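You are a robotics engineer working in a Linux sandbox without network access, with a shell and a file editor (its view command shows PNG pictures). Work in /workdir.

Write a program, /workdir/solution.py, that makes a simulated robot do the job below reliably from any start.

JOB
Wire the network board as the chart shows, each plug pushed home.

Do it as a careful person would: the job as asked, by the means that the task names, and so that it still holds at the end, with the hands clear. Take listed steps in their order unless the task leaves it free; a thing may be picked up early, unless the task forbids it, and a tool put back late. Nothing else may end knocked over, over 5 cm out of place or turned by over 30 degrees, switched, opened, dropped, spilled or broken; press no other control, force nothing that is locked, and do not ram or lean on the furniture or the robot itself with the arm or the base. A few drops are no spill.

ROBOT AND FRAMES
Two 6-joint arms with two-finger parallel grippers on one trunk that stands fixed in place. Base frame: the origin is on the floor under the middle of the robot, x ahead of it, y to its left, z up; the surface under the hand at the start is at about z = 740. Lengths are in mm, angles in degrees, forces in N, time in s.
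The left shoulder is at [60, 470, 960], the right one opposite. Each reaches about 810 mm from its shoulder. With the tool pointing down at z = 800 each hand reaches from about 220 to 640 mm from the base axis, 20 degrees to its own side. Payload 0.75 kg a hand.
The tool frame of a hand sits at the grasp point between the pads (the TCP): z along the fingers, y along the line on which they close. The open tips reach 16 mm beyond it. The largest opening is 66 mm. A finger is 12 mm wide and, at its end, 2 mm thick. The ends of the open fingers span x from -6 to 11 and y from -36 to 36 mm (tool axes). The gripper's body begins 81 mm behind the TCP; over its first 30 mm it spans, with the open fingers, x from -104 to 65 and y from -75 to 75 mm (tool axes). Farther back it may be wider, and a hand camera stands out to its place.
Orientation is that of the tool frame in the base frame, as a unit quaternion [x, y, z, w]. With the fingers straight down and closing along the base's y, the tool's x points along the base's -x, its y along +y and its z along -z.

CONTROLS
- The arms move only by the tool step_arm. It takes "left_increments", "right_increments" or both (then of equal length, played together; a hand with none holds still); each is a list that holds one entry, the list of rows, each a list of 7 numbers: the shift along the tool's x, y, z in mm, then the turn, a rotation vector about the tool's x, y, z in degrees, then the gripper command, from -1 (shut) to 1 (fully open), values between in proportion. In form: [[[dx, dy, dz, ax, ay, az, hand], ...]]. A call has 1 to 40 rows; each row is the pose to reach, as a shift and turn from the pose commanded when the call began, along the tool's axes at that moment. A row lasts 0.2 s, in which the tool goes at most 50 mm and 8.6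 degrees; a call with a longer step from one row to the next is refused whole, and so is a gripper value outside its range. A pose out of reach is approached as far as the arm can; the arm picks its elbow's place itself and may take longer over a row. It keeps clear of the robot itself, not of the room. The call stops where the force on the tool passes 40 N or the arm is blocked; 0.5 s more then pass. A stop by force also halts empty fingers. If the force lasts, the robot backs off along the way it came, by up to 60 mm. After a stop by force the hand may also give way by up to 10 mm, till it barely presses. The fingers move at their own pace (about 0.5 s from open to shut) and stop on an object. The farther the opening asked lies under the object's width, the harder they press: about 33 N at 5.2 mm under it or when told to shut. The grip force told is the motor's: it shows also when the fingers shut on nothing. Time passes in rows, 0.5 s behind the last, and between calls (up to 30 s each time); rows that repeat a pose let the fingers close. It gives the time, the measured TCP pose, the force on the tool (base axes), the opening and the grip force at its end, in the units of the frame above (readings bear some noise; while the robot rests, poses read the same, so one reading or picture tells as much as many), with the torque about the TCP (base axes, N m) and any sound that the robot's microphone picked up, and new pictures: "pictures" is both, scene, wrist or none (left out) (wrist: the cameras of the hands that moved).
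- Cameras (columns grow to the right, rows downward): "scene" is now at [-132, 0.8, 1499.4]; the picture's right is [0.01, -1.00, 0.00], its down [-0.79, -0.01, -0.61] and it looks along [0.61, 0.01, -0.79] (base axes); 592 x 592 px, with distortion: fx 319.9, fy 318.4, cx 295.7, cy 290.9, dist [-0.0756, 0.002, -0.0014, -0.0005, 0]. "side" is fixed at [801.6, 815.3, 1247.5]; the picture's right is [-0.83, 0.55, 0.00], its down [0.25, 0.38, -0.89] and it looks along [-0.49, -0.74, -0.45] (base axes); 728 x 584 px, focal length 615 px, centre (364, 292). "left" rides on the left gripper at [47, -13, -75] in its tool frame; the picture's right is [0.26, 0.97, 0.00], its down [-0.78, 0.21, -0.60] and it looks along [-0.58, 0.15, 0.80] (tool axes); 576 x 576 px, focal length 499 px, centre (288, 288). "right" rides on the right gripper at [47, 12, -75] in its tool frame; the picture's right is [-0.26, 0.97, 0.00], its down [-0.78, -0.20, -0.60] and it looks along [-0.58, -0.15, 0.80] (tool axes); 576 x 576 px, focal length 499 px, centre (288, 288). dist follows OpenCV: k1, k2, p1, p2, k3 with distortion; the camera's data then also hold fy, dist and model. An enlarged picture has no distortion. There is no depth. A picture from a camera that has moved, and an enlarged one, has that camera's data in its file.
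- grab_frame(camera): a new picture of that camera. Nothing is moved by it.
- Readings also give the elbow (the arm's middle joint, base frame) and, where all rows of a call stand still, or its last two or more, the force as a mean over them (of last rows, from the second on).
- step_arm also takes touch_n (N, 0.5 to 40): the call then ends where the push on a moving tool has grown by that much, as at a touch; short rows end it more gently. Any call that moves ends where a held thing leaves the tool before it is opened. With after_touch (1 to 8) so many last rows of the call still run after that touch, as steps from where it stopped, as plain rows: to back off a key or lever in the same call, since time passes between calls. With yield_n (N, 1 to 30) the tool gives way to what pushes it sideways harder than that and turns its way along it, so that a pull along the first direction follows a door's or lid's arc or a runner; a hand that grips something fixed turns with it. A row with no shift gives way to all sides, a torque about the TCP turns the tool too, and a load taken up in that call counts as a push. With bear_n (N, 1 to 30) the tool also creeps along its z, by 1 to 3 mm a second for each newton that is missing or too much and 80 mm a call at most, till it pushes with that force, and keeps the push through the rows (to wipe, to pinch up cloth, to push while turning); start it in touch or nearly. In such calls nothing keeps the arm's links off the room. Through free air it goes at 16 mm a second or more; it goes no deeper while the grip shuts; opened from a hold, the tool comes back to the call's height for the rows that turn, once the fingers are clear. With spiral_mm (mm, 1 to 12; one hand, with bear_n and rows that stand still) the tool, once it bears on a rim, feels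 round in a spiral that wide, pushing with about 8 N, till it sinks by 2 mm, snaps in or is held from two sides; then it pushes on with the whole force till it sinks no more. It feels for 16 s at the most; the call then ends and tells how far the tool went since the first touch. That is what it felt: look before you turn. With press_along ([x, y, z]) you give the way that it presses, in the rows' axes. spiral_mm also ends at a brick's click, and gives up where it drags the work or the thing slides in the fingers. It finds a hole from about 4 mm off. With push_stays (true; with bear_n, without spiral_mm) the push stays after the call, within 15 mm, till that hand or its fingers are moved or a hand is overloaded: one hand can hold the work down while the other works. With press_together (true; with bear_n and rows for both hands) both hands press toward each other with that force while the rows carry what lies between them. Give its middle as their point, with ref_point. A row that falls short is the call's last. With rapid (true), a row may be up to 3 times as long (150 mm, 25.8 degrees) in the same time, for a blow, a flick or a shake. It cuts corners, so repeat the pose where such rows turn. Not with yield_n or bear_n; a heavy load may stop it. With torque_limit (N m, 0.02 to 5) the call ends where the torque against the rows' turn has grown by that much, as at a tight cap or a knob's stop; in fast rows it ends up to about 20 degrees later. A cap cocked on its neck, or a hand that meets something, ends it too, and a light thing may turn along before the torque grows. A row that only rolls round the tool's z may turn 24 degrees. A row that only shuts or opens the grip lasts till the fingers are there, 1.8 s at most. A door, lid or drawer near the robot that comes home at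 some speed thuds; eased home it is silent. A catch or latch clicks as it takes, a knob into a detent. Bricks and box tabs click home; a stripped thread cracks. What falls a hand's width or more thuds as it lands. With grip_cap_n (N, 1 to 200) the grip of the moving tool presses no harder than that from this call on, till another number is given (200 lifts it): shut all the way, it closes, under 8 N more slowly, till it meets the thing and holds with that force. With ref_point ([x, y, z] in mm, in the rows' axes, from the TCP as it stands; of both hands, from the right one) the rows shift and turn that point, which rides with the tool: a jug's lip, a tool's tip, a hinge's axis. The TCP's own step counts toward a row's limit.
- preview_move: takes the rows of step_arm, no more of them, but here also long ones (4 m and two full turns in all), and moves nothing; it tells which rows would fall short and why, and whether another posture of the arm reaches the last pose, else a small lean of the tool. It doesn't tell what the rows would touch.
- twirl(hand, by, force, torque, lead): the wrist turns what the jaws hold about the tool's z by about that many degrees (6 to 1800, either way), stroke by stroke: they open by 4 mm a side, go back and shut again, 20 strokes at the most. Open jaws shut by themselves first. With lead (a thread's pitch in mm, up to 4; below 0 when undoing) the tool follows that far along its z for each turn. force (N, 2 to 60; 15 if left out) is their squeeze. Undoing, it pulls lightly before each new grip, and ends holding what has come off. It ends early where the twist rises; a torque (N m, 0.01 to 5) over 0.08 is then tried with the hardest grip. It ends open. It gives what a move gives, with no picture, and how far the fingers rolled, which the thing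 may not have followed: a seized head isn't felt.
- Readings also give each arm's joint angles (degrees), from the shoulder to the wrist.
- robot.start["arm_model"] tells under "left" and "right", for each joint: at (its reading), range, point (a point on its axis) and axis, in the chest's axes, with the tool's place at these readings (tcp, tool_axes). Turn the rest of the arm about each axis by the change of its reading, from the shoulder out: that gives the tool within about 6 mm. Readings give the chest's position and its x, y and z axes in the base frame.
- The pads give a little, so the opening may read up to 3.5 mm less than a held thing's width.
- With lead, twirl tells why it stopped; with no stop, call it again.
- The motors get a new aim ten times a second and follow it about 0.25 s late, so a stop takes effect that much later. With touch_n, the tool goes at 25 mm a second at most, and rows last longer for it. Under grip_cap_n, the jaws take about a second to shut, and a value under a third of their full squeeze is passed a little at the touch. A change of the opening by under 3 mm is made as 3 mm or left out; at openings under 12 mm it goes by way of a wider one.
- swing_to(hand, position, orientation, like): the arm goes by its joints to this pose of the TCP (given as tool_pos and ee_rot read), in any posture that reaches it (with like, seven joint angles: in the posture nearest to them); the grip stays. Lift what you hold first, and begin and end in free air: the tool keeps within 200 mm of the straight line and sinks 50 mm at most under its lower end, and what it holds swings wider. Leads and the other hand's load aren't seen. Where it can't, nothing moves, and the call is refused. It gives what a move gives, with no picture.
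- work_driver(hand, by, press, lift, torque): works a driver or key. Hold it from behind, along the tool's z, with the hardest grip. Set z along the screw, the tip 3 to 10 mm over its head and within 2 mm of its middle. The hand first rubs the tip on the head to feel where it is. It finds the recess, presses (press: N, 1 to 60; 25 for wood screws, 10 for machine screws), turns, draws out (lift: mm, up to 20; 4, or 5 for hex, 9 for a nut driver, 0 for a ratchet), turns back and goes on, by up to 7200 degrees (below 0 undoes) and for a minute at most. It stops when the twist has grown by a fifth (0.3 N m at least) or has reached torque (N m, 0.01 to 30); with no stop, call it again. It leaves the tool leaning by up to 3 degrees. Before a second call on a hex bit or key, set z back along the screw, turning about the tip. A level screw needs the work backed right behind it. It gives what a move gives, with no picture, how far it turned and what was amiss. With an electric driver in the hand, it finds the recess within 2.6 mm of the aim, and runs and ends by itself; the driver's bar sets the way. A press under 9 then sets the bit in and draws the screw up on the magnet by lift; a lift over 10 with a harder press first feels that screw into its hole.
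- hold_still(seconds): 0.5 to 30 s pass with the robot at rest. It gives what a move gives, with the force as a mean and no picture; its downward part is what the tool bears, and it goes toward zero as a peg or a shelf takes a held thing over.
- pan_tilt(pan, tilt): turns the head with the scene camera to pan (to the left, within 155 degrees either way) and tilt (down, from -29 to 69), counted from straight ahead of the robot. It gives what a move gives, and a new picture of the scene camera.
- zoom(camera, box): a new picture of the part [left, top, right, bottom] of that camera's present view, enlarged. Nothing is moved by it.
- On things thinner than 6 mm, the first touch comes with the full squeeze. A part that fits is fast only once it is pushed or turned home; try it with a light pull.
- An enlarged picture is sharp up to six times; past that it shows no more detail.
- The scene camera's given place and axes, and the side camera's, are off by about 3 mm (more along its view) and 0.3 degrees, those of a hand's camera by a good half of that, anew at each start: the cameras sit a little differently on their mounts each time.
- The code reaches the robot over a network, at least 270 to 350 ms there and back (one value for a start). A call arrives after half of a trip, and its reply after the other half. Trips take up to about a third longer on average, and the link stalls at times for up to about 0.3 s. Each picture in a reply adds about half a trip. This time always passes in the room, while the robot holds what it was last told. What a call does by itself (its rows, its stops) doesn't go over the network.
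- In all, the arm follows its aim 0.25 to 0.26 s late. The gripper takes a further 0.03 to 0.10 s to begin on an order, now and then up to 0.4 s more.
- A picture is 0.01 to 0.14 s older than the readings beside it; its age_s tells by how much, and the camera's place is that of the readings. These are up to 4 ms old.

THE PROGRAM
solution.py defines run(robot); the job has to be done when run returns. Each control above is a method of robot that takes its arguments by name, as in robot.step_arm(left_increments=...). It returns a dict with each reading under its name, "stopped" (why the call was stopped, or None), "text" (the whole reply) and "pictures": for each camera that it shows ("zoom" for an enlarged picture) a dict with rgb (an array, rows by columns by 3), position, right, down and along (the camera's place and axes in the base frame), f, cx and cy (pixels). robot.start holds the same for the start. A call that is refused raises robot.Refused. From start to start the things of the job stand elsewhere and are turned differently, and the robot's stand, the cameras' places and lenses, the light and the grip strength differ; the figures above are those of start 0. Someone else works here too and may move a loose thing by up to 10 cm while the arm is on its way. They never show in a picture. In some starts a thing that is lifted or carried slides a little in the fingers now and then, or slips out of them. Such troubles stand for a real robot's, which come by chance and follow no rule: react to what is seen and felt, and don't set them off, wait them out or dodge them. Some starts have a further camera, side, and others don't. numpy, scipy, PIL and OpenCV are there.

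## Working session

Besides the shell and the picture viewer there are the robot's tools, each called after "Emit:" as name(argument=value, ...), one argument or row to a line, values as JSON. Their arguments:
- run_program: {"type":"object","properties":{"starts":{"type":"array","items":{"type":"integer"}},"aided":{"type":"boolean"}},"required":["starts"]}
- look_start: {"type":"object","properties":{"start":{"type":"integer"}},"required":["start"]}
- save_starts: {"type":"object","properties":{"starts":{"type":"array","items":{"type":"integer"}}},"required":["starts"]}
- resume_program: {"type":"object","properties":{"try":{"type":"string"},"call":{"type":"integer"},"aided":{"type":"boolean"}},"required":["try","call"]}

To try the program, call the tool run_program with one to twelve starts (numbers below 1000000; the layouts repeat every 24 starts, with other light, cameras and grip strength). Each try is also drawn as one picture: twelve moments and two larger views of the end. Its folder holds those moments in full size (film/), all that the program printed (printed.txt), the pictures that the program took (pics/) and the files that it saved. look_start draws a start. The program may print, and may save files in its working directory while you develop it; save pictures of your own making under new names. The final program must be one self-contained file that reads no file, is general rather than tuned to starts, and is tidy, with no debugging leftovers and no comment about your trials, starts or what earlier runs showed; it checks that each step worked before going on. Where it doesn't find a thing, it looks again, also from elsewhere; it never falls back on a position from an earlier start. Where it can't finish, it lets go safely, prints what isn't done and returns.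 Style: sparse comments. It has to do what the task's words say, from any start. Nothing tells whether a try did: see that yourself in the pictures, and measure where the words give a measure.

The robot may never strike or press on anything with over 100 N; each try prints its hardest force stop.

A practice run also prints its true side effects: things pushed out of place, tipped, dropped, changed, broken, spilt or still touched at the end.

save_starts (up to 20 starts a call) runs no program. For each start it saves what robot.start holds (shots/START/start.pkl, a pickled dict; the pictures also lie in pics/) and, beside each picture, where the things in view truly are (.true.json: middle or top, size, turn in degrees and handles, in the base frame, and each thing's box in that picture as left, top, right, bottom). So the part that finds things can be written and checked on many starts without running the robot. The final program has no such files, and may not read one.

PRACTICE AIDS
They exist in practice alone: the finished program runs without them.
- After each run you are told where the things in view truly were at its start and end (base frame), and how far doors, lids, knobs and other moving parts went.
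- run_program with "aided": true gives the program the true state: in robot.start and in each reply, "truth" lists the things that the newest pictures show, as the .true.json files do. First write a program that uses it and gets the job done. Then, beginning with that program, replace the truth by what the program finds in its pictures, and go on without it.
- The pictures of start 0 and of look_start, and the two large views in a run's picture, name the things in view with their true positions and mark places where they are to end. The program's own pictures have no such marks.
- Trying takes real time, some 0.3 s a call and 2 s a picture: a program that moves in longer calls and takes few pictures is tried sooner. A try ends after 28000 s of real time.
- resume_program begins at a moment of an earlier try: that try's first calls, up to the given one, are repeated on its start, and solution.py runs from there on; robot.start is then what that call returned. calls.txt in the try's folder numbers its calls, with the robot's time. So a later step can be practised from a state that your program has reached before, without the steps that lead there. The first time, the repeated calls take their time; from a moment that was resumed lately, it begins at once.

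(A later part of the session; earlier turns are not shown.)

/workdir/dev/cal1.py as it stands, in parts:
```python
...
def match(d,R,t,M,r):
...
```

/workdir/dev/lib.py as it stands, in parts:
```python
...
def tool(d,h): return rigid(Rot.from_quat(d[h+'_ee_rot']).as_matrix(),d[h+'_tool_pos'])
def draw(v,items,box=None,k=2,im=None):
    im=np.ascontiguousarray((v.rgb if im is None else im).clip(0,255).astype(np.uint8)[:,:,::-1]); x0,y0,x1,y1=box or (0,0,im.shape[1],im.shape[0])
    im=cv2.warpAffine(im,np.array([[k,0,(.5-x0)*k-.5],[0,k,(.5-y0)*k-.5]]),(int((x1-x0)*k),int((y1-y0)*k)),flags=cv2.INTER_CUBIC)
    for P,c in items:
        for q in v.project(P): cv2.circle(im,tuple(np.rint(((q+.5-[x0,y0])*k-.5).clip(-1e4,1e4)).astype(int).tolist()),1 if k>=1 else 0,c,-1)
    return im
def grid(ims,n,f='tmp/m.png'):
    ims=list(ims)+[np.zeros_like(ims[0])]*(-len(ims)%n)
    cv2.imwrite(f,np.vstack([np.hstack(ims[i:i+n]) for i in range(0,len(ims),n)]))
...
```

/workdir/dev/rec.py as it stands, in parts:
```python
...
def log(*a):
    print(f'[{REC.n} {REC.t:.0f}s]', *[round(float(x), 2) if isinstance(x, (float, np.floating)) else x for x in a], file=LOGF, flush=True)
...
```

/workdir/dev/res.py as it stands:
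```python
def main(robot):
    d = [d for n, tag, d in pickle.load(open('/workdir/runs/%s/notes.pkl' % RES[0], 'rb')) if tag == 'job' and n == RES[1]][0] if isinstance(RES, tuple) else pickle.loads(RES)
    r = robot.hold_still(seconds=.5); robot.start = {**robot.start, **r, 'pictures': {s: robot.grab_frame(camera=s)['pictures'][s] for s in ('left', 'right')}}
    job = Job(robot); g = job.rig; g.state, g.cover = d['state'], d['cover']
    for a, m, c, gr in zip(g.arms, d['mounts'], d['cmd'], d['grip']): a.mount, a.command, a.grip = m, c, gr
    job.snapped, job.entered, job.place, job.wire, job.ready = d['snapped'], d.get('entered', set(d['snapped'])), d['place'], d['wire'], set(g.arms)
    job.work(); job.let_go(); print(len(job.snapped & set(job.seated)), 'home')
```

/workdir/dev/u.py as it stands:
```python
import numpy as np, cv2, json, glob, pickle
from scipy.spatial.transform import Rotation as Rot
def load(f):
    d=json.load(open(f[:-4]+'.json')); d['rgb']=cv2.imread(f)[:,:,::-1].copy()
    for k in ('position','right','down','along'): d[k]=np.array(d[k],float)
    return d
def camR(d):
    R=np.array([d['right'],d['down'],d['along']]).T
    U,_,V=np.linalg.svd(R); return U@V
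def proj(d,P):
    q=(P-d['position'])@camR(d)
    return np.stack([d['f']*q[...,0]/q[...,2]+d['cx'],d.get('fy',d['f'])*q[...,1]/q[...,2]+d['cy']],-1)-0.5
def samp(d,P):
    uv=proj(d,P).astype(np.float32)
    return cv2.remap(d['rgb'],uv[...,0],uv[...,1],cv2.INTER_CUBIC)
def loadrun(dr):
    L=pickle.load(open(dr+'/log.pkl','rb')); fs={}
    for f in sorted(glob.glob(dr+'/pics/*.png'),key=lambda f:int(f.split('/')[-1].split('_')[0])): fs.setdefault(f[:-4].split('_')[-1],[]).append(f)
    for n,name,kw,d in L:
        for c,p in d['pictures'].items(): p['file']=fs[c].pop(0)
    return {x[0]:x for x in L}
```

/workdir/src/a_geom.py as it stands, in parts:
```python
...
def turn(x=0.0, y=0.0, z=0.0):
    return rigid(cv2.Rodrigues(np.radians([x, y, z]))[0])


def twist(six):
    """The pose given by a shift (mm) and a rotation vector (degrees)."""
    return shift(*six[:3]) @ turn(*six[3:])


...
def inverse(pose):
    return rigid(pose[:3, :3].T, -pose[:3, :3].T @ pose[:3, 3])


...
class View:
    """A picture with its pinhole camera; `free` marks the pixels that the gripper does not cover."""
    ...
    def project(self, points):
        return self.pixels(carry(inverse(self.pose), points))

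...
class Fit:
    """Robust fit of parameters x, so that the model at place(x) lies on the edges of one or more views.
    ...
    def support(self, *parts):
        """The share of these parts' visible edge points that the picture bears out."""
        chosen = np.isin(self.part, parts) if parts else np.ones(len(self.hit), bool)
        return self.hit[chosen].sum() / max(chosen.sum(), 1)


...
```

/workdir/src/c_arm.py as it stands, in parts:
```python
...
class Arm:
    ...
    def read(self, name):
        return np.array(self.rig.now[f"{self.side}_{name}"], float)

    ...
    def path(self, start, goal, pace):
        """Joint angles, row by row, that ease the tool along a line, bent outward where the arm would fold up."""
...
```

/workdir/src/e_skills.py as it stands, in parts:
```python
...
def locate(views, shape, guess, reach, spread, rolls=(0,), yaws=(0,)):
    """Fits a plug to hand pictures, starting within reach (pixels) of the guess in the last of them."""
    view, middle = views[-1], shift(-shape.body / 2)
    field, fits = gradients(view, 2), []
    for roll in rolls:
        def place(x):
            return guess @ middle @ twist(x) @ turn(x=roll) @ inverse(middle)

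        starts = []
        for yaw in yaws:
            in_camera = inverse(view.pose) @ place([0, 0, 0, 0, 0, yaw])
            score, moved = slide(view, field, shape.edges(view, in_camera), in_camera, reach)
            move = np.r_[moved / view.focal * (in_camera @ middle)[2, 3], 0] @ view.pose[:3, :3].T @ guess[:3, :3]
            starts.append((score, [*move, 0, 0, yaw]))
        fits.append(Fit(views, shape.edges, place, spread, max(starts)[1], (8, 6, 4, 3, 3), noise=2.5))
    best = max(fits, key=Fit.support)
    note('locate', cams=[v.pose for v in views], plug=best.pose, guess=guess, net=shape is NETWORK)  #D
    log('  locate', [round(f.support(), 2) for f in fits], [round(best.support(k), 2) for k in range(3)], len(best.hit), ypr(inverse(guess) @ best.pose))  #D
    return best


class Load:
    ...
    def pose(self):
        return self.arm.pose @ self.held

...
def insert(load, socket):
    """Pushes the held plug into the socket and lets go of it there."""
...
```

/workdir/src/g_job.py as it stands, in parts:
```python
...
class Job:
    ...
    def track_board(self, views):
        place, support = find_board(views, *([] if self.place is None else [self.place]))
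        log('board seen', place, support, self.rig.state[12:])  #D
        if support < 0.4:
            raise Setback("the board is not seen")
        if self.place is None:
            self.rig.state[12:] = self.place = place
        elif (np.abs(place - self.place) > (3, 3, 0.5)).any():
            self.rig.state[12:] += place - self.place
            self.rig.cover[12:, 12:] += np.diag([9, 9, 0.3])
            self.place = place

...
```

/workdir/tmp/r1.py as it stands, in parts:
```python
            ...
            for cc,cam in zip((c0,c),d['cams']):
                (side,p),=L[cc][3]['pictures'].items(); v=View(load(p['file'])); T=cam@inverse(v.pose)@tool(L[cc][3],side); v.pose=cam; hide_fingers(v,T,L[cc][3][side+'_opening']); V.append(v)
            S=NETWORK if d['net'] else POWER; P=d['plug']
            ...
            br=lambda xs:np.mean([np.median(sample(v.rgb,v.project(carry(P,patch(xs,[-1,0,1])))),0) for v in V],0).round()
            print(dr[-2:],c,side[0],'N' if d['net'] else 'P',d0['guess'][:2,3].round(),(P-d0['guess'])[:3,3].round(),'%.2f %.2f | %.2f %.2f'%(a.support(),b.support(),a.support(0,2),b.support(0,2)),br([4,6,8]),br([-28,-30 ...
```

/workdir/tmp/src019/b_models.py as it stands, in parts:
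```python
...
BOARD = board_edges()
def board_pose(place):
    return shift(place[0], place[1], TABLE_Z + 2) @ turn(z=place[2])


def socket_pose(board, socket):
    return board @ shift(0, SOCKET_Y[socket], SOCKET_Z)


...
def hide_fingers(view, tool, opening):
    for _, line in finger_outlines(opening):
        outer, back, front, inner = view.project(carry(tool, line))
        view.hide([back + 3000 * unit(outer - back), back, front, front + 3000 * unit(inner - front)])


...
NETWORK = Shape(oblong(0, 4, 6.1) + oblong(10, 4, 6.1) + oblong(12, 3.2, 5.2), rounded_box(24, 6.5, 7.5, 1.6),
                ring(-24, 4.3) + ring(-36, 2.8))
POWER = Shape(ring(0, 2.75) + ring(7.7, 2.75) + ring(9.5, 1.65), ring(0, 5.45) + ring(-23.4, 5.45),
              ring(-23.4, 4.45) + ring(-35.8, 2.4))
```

```bash
cd /workdir; cp -r src tmp/src020; tail -qn1 runs/020_*/log.txt; cat > tmp/st.py <<'E'
"""st.py RUN... : one short entry per step with the board's shift and setbacks"""
import sys,re,numpy as np
for r in sys.argv[1:]:
    out=[];last=None;f=0
    for l in open(f'runs/{r}/log.txt'):
        m=re.match(r'\[(\d+) \d+s\] +(.*)',l)
        if not m: continue
        n,t=m.groups()
        if t.startswith('====='):
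            w=t.split(); out.append(f"| {n}:{w[1]}{w[2]}"+(w[4][0].upper() if w[2]=='plug' else '')); f=0
        elif t.startswith('push '): f=t.split()[1]
        elif 'heard' in t: out.append(f's{f}' if 'snap' in t else t[3:30])
        elif t.startswith('SETBACK'): out.append('!'+t[8:].replace('the ','')[:26])
        elif t.startswith('board seen'):
            p=np.array(re.findall(r'-?\d+\.?\d*',t)[:4],float)
            if last is not None and (abs(p-last)[:3]>(2.5,2.5,.6)).any(): out.append('B(%.0f,%.0f,%.1f)'%tuple((p-last)[:3]))
            last=p
    print('##',r,' '.join(out))
E
python tmp/st.py $(ls runs | grep 020_)
```

```text
[924 2704s] real 5355.87 cpu 332.91
[965 2778s] real 4790.48 cpu 349.38
[347 1122s] real 2107.37 cpu 245.84
[1257 3699s] real 7100.15 cpu 546.54
[910 2605s] real 4820.7 cpu 309.3
[1060 3106s] real 5396.72 cpu 408.61
[1026 2957s] real 4954.86 cpu 392.62
[1053 3081s] real 5303.92 cpu 385.48
## 020_start49 | 17:7plugR s21 | 56:3tow | 75:3plugL s24 | 116:11tow | 135:5plugL s24 | 201:11plugR B(5,-3,1.0) | 266:11push s27 | 298:2plugL s30 | 358:1plugL B(7,2,-0.7) | 423:1push B(4,3,-1.4) | 458:1push s24 | 490:9pull B(-46,-171,19.4) | 512:4plugR s24 | 571:9plugR B(10,-0,0.1) !board is not seen | 655:9push s30 | 690:6plugR | 736:6push | 772:6push s24 | 803:0tow !a pose was out of reach B(-85,146,-13.4) !board is not seen !board is not seen B(2,-1,1.5) | 841:0plugL s18 !board is not seen !board is not seen | 899:10plugR !socket is not seen !swing_to was refused: it f
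## 020_start55 | 17:7plugR s27 | 64:3plugR s18 | 106:11tow | 124:5plugR s30 | 192:11plugR B(4,-2,0.9) | 238:11push s8 | 264:4plugL !plug is not where it was s | 272:9tow | 294:4plugL !plug has slipped too far i !swing_to was refused: it f | 351:4tow | 370:4pull !swing_to was refused: it f | 390:4plugL s27 | 433:9plugR s21 | 472:2plugL | 541:2push s4 | 568:1plugL s21 | 628:0tow | 646:6plugR !plug does not lie as it wa | 659:0plugL | 707:0push | 742:0push B(3,2,-0.7) | 779:0push B(3,3,-1.0) | 816:6plugR s15 | 855:0push s8 | 881:10plugR s21 | 927:8plugR s18
## 020_start60 | 17:7plugR s18 B(-3,-1,0.5) | 61:3plugR s12 | 100:9tow | 119:4plugL s18 | 180:9plugR !plug is not where it was s | 188:9plugR !plug is not where it was s | 196:9pull !plug does not lie as it wa | 205:9plugR !plug is not where it was s | 213:9drag !fingers missed cable | 226:9tow !plug does not lie as it wa | 237:9pull | 260:9drag | 276:9pull !fingers missed cable | 292:9plugR | 343:9tow !plug does not lie as it wa
## 020_start70 | 17:3tow | 37:7plugR s36 | 85:3plugL s24 | 124:9tow | 142:4plugL s36 B(3,1,-0.6) | 206:9plugR B(7,-2,1.3) | 274:9push !plug does not lie as it wa | 288:9tow | 307:9plugR s39 B(3,-1,0.8) | 350:11tow | 370:5plugL s21 | 432:11plugR B(4,-2,0.9) | 479:11push s15 | 508:2plugL s21 | 566:1plugL B(7,3,-1.4) | 634:1push B(10,3,-0.0) | 668:1push B(-0,1,-2.0) | 702:1push B(5,2,-1.1) | 735:1push B(5,2,-1.1) | 767:1push s27 B(4,1,-0.7) | 800:6tow | 819:0tow | 840:6plugL s30 | 885:0plugL B(6,1,-1.2) | 934:0push B(5,1,-0.9) | 967:0push B(5,1,-1.0) | 1000:0push B(5,1,-1.0) | 1035:0push s21 | 1064:10tow B(-131,-77,8.2) | 1084:10plugR !right arm cannot reach [29 | 1089:8look | 1102:10plugR !right arm cannot reach [29 | 1107:10pull | 1129:8look B(-4,-1,-1.1) | 1142:10plugR !socket is not seen B(-12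,-53,5.6) | 1172:10drag heard: thud B(-26,-59,8.0) | 1189:10tow heard: pop !swing_to was refused: it f !swing_to was refused: it f | 1219:0look | 1232:0drag !stopped (right hand): forc | 1241:0look B(-4,-1,1.1) | 1253:0drag !stopped (right hand): forc
## 020_start72 | 17:7plugR s12 | 55:3tow | 77:3plugL s24 | 118:11tow | 135:5plugL s21 | 196:11plugR s33 | 266:2plugL B(5,2,-0.9) | 333:2push s15 | 363:1plugL B(6,2,-1.2) | 430:1push B(6,2,-1.1) | 465:1push s15 | 493:4plugL !left arm cannot reach [338 | 498:4pull | 521:4plugL s30 | 581:9plugR s27 | 644:6plugR s27 | 688:0pull | 709:0plugL B(4,1,-0.9) | 755:0push B(5,2,-1.0) | 790:0push s12 | 817:10plugR s15 | 856:8look | 869:8plugR s18
## 020_start77 | 17:7plugR s21 | 58:3pull | 78:3plugL s24 | 119:11tow | 138:5look | 151:5plugL s21 | 209:11plugR s27 | 294:9tow | 311:4plugL s27 | 376:9plugR !socket is not seen | 428:9plugR !socket is not seen | 458:9pull !fingers missed cable | 474:9plugR s24 | 537:2plugL B(6,2,-1.2) | 608:2push s15 | 636:1plugL B(6,2,-1.3) | 705:1push B(6,2,-1.1) | 739:1push s21 | 771:6tow | 789:0plugL B(5,1,-1.1) | 833:0push B(5,1,-0.9) | 868:0push B(5,1,-1.0) | 905:6plugL s18 | 942:0push s33 B(4,1,-0.9) | 978:10plugR s15 | 1016:8plugR s24
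## 020_start85 | 17:7plugR s39 | 64:3tow | 86:3plugL s15 | 127:9tow | 144:4plugL s18 | 207:9plugR s24 | 249:11tow | 267:5look | 280:5plugL s21 | 342:11plugR B(5,-3,1.1) | 409:11push B(5,-2,1.0) | 441:11push s8 | 468:2plugL s24 | 529:1plugL B(11,1,-2.5) | 574:1push !fingers do not hold plug's B(-4,0,0.9) | 593:1push !plug does not lie as it wa | 607:1plugL B(7,1,-1.5) | 670:1push !fingers do not hold plug's | 689:1push !fingers do not hold plug's B(-8,-1,1.3) | 706:1push !plug does not lie as it wa | 720:1tow !swing_to was refused: it f | 741:1pull | 761:1plugL s33 | 826:6plugR s21 | 868:0look | 881:0tow | 899:0plugL s18 | 941:8plugR s18 | 981:8look | 994:10drag !fingers missed cable | 1006:8look | 1019:10drag !fingers missed cable
## 020_start88 | 17:7plugR s27 | 60:3tow | 82:3plugL s24 | 123:11tow | 143:5plugL s15 | 201:11plugR B(9,-3,2.1) | 269:11plugR !plug has slipped too far i | 315:11pull | 338:11plugR B(5,-3,1.2) | 384:11push B(4,-2,0.9) | 417:11push s12 | 446:9tow | 465:4plugL s33 | 532:9plugR | 620:9push !fingers do not hold plug's | 637:9plugR s27 | 697:2plugL s24 | 758:1plugL !plug does not lie as it wa | 767:1plugL s27 | 834:6plugR | 880:6push s18 | 911:0tow | 929:0plugL s21 | 972:10plugR s24 | 1016:8plugR s18
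```

```bash
cd /workdir; cat > tmp/rg <<'E'
#!/bin/bash
# rg RUN from to [pattern] [width]
/workdir/tmp/lg $1 "${4:-.}" ${5:-170} | awk -F'[[ ]' -v a=$2 -v b=$3 '$2>=a && $2<=b' | sed 's/\.0\([] ]\)/\1/g; s/ [0-9]*s\]/]/'
E
chmod +x tmp/rg; tmp/rg 020_start72 266 363 'push|brace|snap'; tmp/rg 020_start77 789 833 'push|brace|snap'
```

```text
[297] brace [-2.11 -1.42 0.65] [42.12 -21 73.4 ] [46 57.55 51.85 -0.16 31.43 0.23]
[307] push 4 [-8.4 0.6 0.4 -0.1 0 -0.1] [-1 -1 -1.] [0 0 0.] [0.4 -0.7 -0.5] [1 -2 25.]
[308] push 8 [-6.8 0.4 0.5 0.1 0 -0.4] [-5 0 -0.] [0 0 -0.] [0.5 -0.6 -0.7] [8 3 28.]
[309] push 12 [-5.4 0.5 0.3 0 -0.2 -0.4] [-8 -2 -0.] [0 0 -0.] [0.4 -0.5 -0.7] [2 -5 25.]
[310] push 15 [-4.4 0.4 0.1 -0.4 0 -0.4] [-11 0 -0.] [0 -1 -0.] [0.3 -0.5 -0.7] [7 -3 27.]
[311] push 18 [-3.9 0.3 0 -0.2 0.1 -0.3] [-17 1 1.] [0 -1 -0.] [0.3 -0.5 -0.9] [5 -6 26.]
[312] push 21 [-3.4 0.2 -0.1 0 0.1 -0.3] [-19 0 0.] [0 -1 -0.] [0.3 -0.4 -1 ] [12 -2 27.]
[313] push 24 [-3 0.2 -0.1 0 0.1 -0.2] [-22 -1 -0.] [0 -1 -0.] [0.2 -0.4 -1.4] [12 -3 27.]
[314] push 27 [-2.6 0.3 -0.1 -0.2 0.2 -0.2] [-24 0 0.] [0 -1 -0.] [-0.3 -0.2 -1.5] [12 -6 27.]
[315] push 30 [-0.7 0.4 -0.3 -0.4 -0.2 -0.1] [-24 -2 0.] [0 -1 -0.] [-1.2 0.8 -1.4] [17 -1 29.]
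[316] push 33 [0.6 0.6 -0.1 -0.4 0 0 ] [-28 -2 -0.] [0 -1 -0.] [-2 1.1 -1.4] [14 -4 29.]
[317] push 36 [4.5 1.3 0.1 -0.6 -0.3 -0.2] [-26 -3 -1.] [0 -1 -0.] [-3.9 2.2 -1.1] [14 -4 29.]
[318] push 39 [8.1 1.9 0.6 -0.6 -0.7 -0.3] [-23 -5 -3.] [0 -1 -0.] [-5.1 3.3 -1.3] [13 -4 28.]
[333] ===== 2 push left -14 0 None [2]
[335] brace [0.73 1.24 0.42] [42.13 -21.01 73.4 ] [45.65 59.17 49.27 -0.23 31.01 0.25]
[343] push 4 [-2.7 0 -0.2 -0.1 0 0.4] [-6 0 1.] [0 0 0.] [0.4 -0.4 -0.5] [0 -3 25.]
[344] push 8 [-2.5 0.2 -0.2 -0.1 0 0.4] [-9 0 3.] [0 0 0.] [0.7 -0.3 -1.1] [7 1 27.]
[345] push 12 [-2.4 0.3 -0.3 -0.3 0 0.4] [-14 0 2.] [0 0 1.] [0.7 -0.3 -1.2] [10 3 28.]
[346] push 15 [-1.7 0.2 0 -0.2 0 0.4] [-13 -1 -1.] [0 0 2.] [0.5 -0.2 -1.1] [4 -7 27.]
[347] >> heard: snap
[347] push 18 [-1.4 0.1 0 -0.2 0 0.4] [-15 -2 -1.] [0 -1 1.] [0.6 -0.2 -1.2] [8 -4 26.]
[348] push 21 [-0.9 -0.1 0.1 -0.1 0 0.3] [-17 0 -1.] [0 -1 1.] [0.6 -0.2 -1.2] [8 -4 27.]
[800] brace [-0.25 0.72 0.59] [42.19 -41.06 73.4 ] [42.91 61.83 43.74 -0.36 34.33 0.35]
[807] push 4 [-5.9 1 -0.3 -0.3 -0.2 0.4] [0 0 -1.] [0 0 0.] [-0.1 -0.1 -0.4] [-5 -7 26.]
[808] push 8 [-5.7 0.8 -0.2 -0.1 0 0.1] [-4 0 -3.] [0 0 -0.] [0.2 0.4 -0.4] [8 2 30.]
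[809] push 12 [-5.4 0.5 -0.4 -0.1 0 0.1] [-10 1 0.] [0 0 -1.] [0.1 0.5 -0.3] [6 -2 27.]
[810] push 15 [-4.8 0.6 -0.6 0 -0.1 0.5] [-11 1 -2.] [0 0 -1.] [0.1 0.5 -0.3] [9 -1 28.]
[811] push 18 [-3.8 0.5 -0.6 -0.1 -0.1 -0.3] [-12 1 -1.] [0 0 -2.] [0.1 0.6 -0.3] [16 4 28.]
[812] push 21 [-3.3 0.6 -0.2 -0.1 -0.1 -0.1] [-12 0 -1.] [0 0 -2.] [-0.1 0.6 -0.2] [11 -3 26.]
[813] push 24 [-2.4 0.6 -0.1 -0.1 0 0.2] [-20 2 0.] [0 0 -3.] [-0.2 0.8 -0.3] [11 -5 28.]
[814] push 27 [-0.3 0.6 0.8 0.1 -0.4 0.3] [-21 2 0.] [0 0 -3.] [-1.4 1.3 -0.7] [9 -8 28.]
[815] push 30 [0.8 0.7 1.1 -0.2 -0.2 0.2] [-24 3 -1.] [0 0 -3.] [-2.1 1.8 -0.4] [9 -9 29.]
[816] push 33 [3.5 0.8 1.6 -0.3 -0.4 0 ] [-23 2 -4.] [0 0 -3.] [-3.8 2.9 -0.4] [6 -12 28.]
[817] push 36 [6.7 1.7 2.9 -0.3 -1.1 0.3] [-22 2 -4.] [0 0 -3.] [-4.4 3.5 -0.4] [11 -8 30.]
[818] push 39 [9.8 2.2 3.5 0.1 -1.6 -0.3] [-20 2 -6.] [0 0 -3.] [-5.3 4.2 -0.4] [11 -7 28.]
[833] ===== 0 push left -14 0 None [0]
```

```bash
cd /workdir; cat > tmp/r2.py <<'E'
import sys,re; sys.path.insert(0,'dev')
from lib import *
ims=[]
for dr in sorted(glob.glob('runs/020_*')):
    L=loadrun(dr); NN=pickle.load(open(dr+'/notes.pkl','rb')); txt=open(dr+'/log.txt').read()
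    for m in re.finditer(r'\[(\d+) \d+s\] ===== (\d+) push',txt):
        n,s=int(m[1]),int(m[2]); job=[d for c,t,d in NN if t=='job' and c==n][0]; N=[x for x in NN if x[1]=='locate' and x[0]>n][:2]
        (c0,_,d0),(c,_,d)=N
        if len(d['cams'])<2: continue
        rest=txt[m.end():].split('=====')[0]; f=re.findall(r'\] push (\d+)',rest.split('heard: snap')[0]); res=('snap' if 'snap' in rest else 'no')+(f[-1] if f else '-')
        V=[]
        for cc,cam in zip((c0,c),d['cams']):
            (side,p),=L[cc][3]['pictures'].items(); v=View(load(p['file'])); T=cam@inverse(v.pose)@tool(L[cc][3],side); v.pose=cam; hide_fingers(v,T,L[cc][3][side+'_opening']); V.append(v)
        S=NETWORK if d['net'] else POWER; B=socket_pose(board_pose(job['state'][12:]),s); K=inverse(socket_pose(np.eye(4),s))
        fb=Fit(V,lambda *_:BOARD,lambda x:B@twist(x)@K,[3,3,3,.7,.7,.7],None,(14,10,8,6,4,3,2)); So=fb.pose@inverse(K)
        fp=max((Fit(V,S.edges,lambda x:So@twist(x)@turn(x=90),[5,.2,.2,1,2,2],[x0,0,0,0,0,0],(6,4,3,3)) for x0 in (0,-2,-4,-6)),key=Fit.support)
        print(dr[-2:],n,s,res,'%.2f %.2f'%(fb.support(),fp.support()),fp.x.round(1))
        u,w=V[1].project(So[:3,3]).astype(int); im=draw(V[1],[],(u-70,w-100,u+70,w+50),1.4,im=255*(V[1].rgb/255)**.7); cv2.putText(im,f'{dr[-2:]} {n} {res}',(2,14),0,.5,(255,0,255),1); ims.append(im)
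grid(ims[:32],8)
E
python tmp/r2.py | tr -s ' '
```

```text
49 266 11 snap27 0.48 0.77 [-2.9 -0.2 0.2 -0.9 -1.8 -0.7]
49 423 1 no42 0.45 0.74 [-2.9 -0. 0. 0.5 -2.5 1.9]
49 458 1 snap24 0.48 0.78 [-2. -0. 0.1 0.1 -1. 0.9]
49 655 9 snap30 0.48 0.83 [-4.2 -0.1 0.1 0.7 -2.2 -0.4]
49 736 6 no42 0.38 0.79 [-1.4 -0.1 -0. -0. 0.4 0.8]
49 772 6 snap24 0.59 0.73 [-0.8 -0.2 -0. 0.2 2.1 0.6]
55 238 11 snap8 0.51 0.49 [-3.6 0.3 -0. 1. -1.8 0.9]
55 541 2 snap4 0.53 0.73 [-1.1 0.2 0. -0.3 2.4 -0. ]
55 707 0 no42 0.45 0.69 [-0.9 0.1 -0.1 0.1 -0.9 -0.4]
55 742 0 no42 0.47 0.71 [-2.2 -0.1 -0.2 -0.1 -0.7 -0.4]
55 779 0 no42 0.49 0.73 [-2. -0.1 -0.2 -0.1 -0.8 -0.8]
55 855 0 snap8 0.46 0.70 [-1.6 -0.1 -0.1 0.1 0.5 0.7]
70 274 9 no- 0.61 0.30 [-2.3 -0.1 -0.1 0. 1.2 -0.6]
70 479 11 snap15 0.46 0.71 [-2.3 0. 0. 0.3 -0.3 0.7]
70 634 1 no39 0.71 0.72 [-5.2 0.1 -0.1 0.3 0.3 1.1]
70 668 1 no36 0.71 0.79 [-3.5 0.2 -0.2 -0.2 0.3 -0.8]
70 702 1 no36 0.70 0.81 [-2.3 0. 0. -0.5 -1.5 -0.1]
70 735 1 no36 0.58 0.79 [-1.8 0.1 0.1 0.1 -2.5 0.1]
70 767 1 snap27 0.59 0.80 [-0.7 0.2 0.2 -0. 1. 0.2]
70 934 0 no36 0.37 0.77 [-2.5 -0.2 -0.1 0.1 1.3 1.1]
70 967 0 no36 0.48 0.73 [-1.8 -0.2 -0.2 -0. 1.5 0.7]
70 1000 0 no39 0.49 0.74 [-1.4 -0.1 -0.1 -0.1 -0.4 0.9]
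70 1035 0 snap21 0.49 0.79 [-0.6 -0.2 -0.2 0. 0.8 2. ]
72 333 2 snap15 0.50 0.71 [-1.5 0. -0.2 -0.4 -0. 0.4]
72 430 1 no42 0.62 0.77 [-4.1 0.1 -0.1 -0.1 -0.3 -0.6]
72 465 1 snap15 0.46 0.76 [-1.5 0.2 0.1 0.1 0.1 -0.4]
72 755 0 no42 0.38 0.74 [ 0.9 -0.1 0.1 -0.2 -2.1 -0. ]
72 790 0 snap12 0.39 0.74 [-0.7 -0. -0.1 -0. 0.6 0.2]
77 608 2 snap15 0.57 0.78 [-2.4 0.2 0.1 -0.7 0.7 0.7]
77 705 1 no39 0.53 0.78 [-4. 0.2 0. -0.1 0.6 0.1]
77 739 1 snap21 0.72 0.80 [-2.3 0.2 -0. -0.2 0.8 -0.4]
77 833 0 no36 0.45 0.74 [-0.9 0. -0.1 -0.1 1.9 0.5]
77 868 0 no42 0.39 0.67 [-2.3 -0.2 -0.2 -0.1 1.3 0.1]
77 942 0 snap33 0.40 0.69 [-2.1 -0.2 -0.3 0. 1.2 0.6]
85 409 11 no33 0.50 0.78 [-3.6 0.2 -0.1 0. 2.3 -2. ]
85 441 11 snap8 0.53 0.75 [-1.6 0. -0. -0.3 0.9 -1.4]
85 574 1 no- 0.16 0.31 [-4.8 0.5 -0.1 0.3 -0.1 0.6]
85 593 1 no- 0.70 0.24 [-1.5 -0. 0. -0.1 -1.9 -0.7]
85 670 1 no- 0.80 0.31 [-2.2 0.2 0. 0.4 2.5 0.5]
85 689 1 no- 0.65 0.28 [-2.7 -0.1 0. -0.1 1.3 0.8]
85 706 1 no- 0.56 0.27 [-2.8 0. -0. 0.3 1.1 -0.1]
88 384 11 no36 0.54 0.76 [-3.9 -0.2 -0. -0.5 1. -0.7]
88 417 11 snap12 0.51 0.80 [-1.9 -0.1 0.1 -0.8 0.9 -0.4]
88 620 9 no- 0.63 0.36 [-2.5 -0. 0.1 -0.3 3. -0.3]
88 880 6 snap18 0.42 0.88 [-3.1 -0.2 -0.1 -0.1 0.8 1.1]
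```

View /workdir/tmp/m.png

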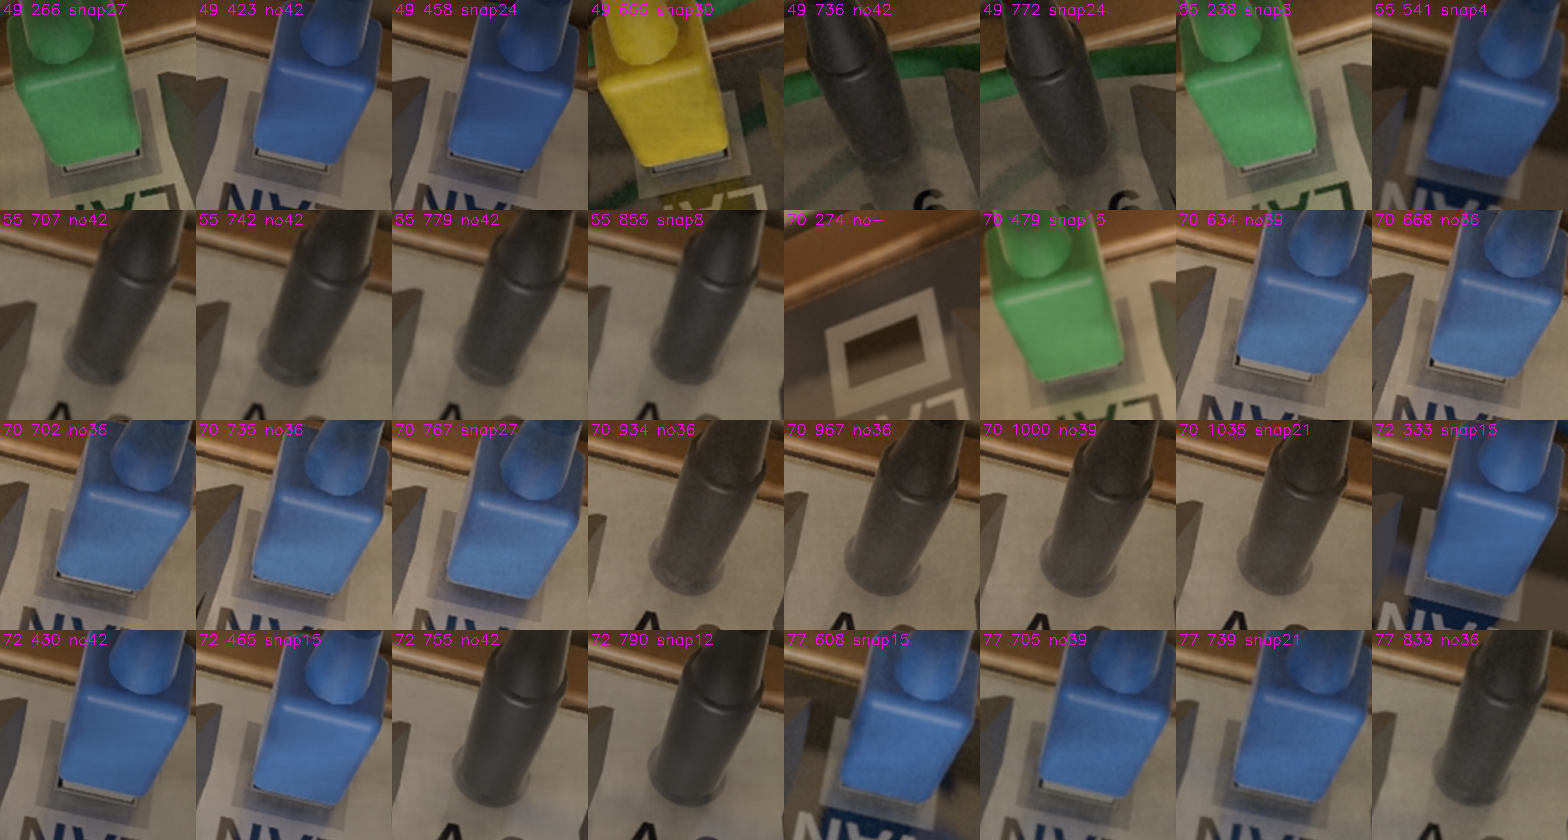

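```bash
cd /workdir && wc -l src/*.py && ls runs | tail -12
```

```text
  214 src/a_geom.py
  141 src/b_models.py
  280 src/c_arm.py
  113 src/d_plan.py
  351 src/e_skills.py
  304 src/f_survey.py
  292 src/g_job.py
 1695 total
019_start48
019_start53
019_start61
019_start64
020_start49
020_start55
020_start60
020_start70
020_start72
020_start77
020_start85
020_start88
```

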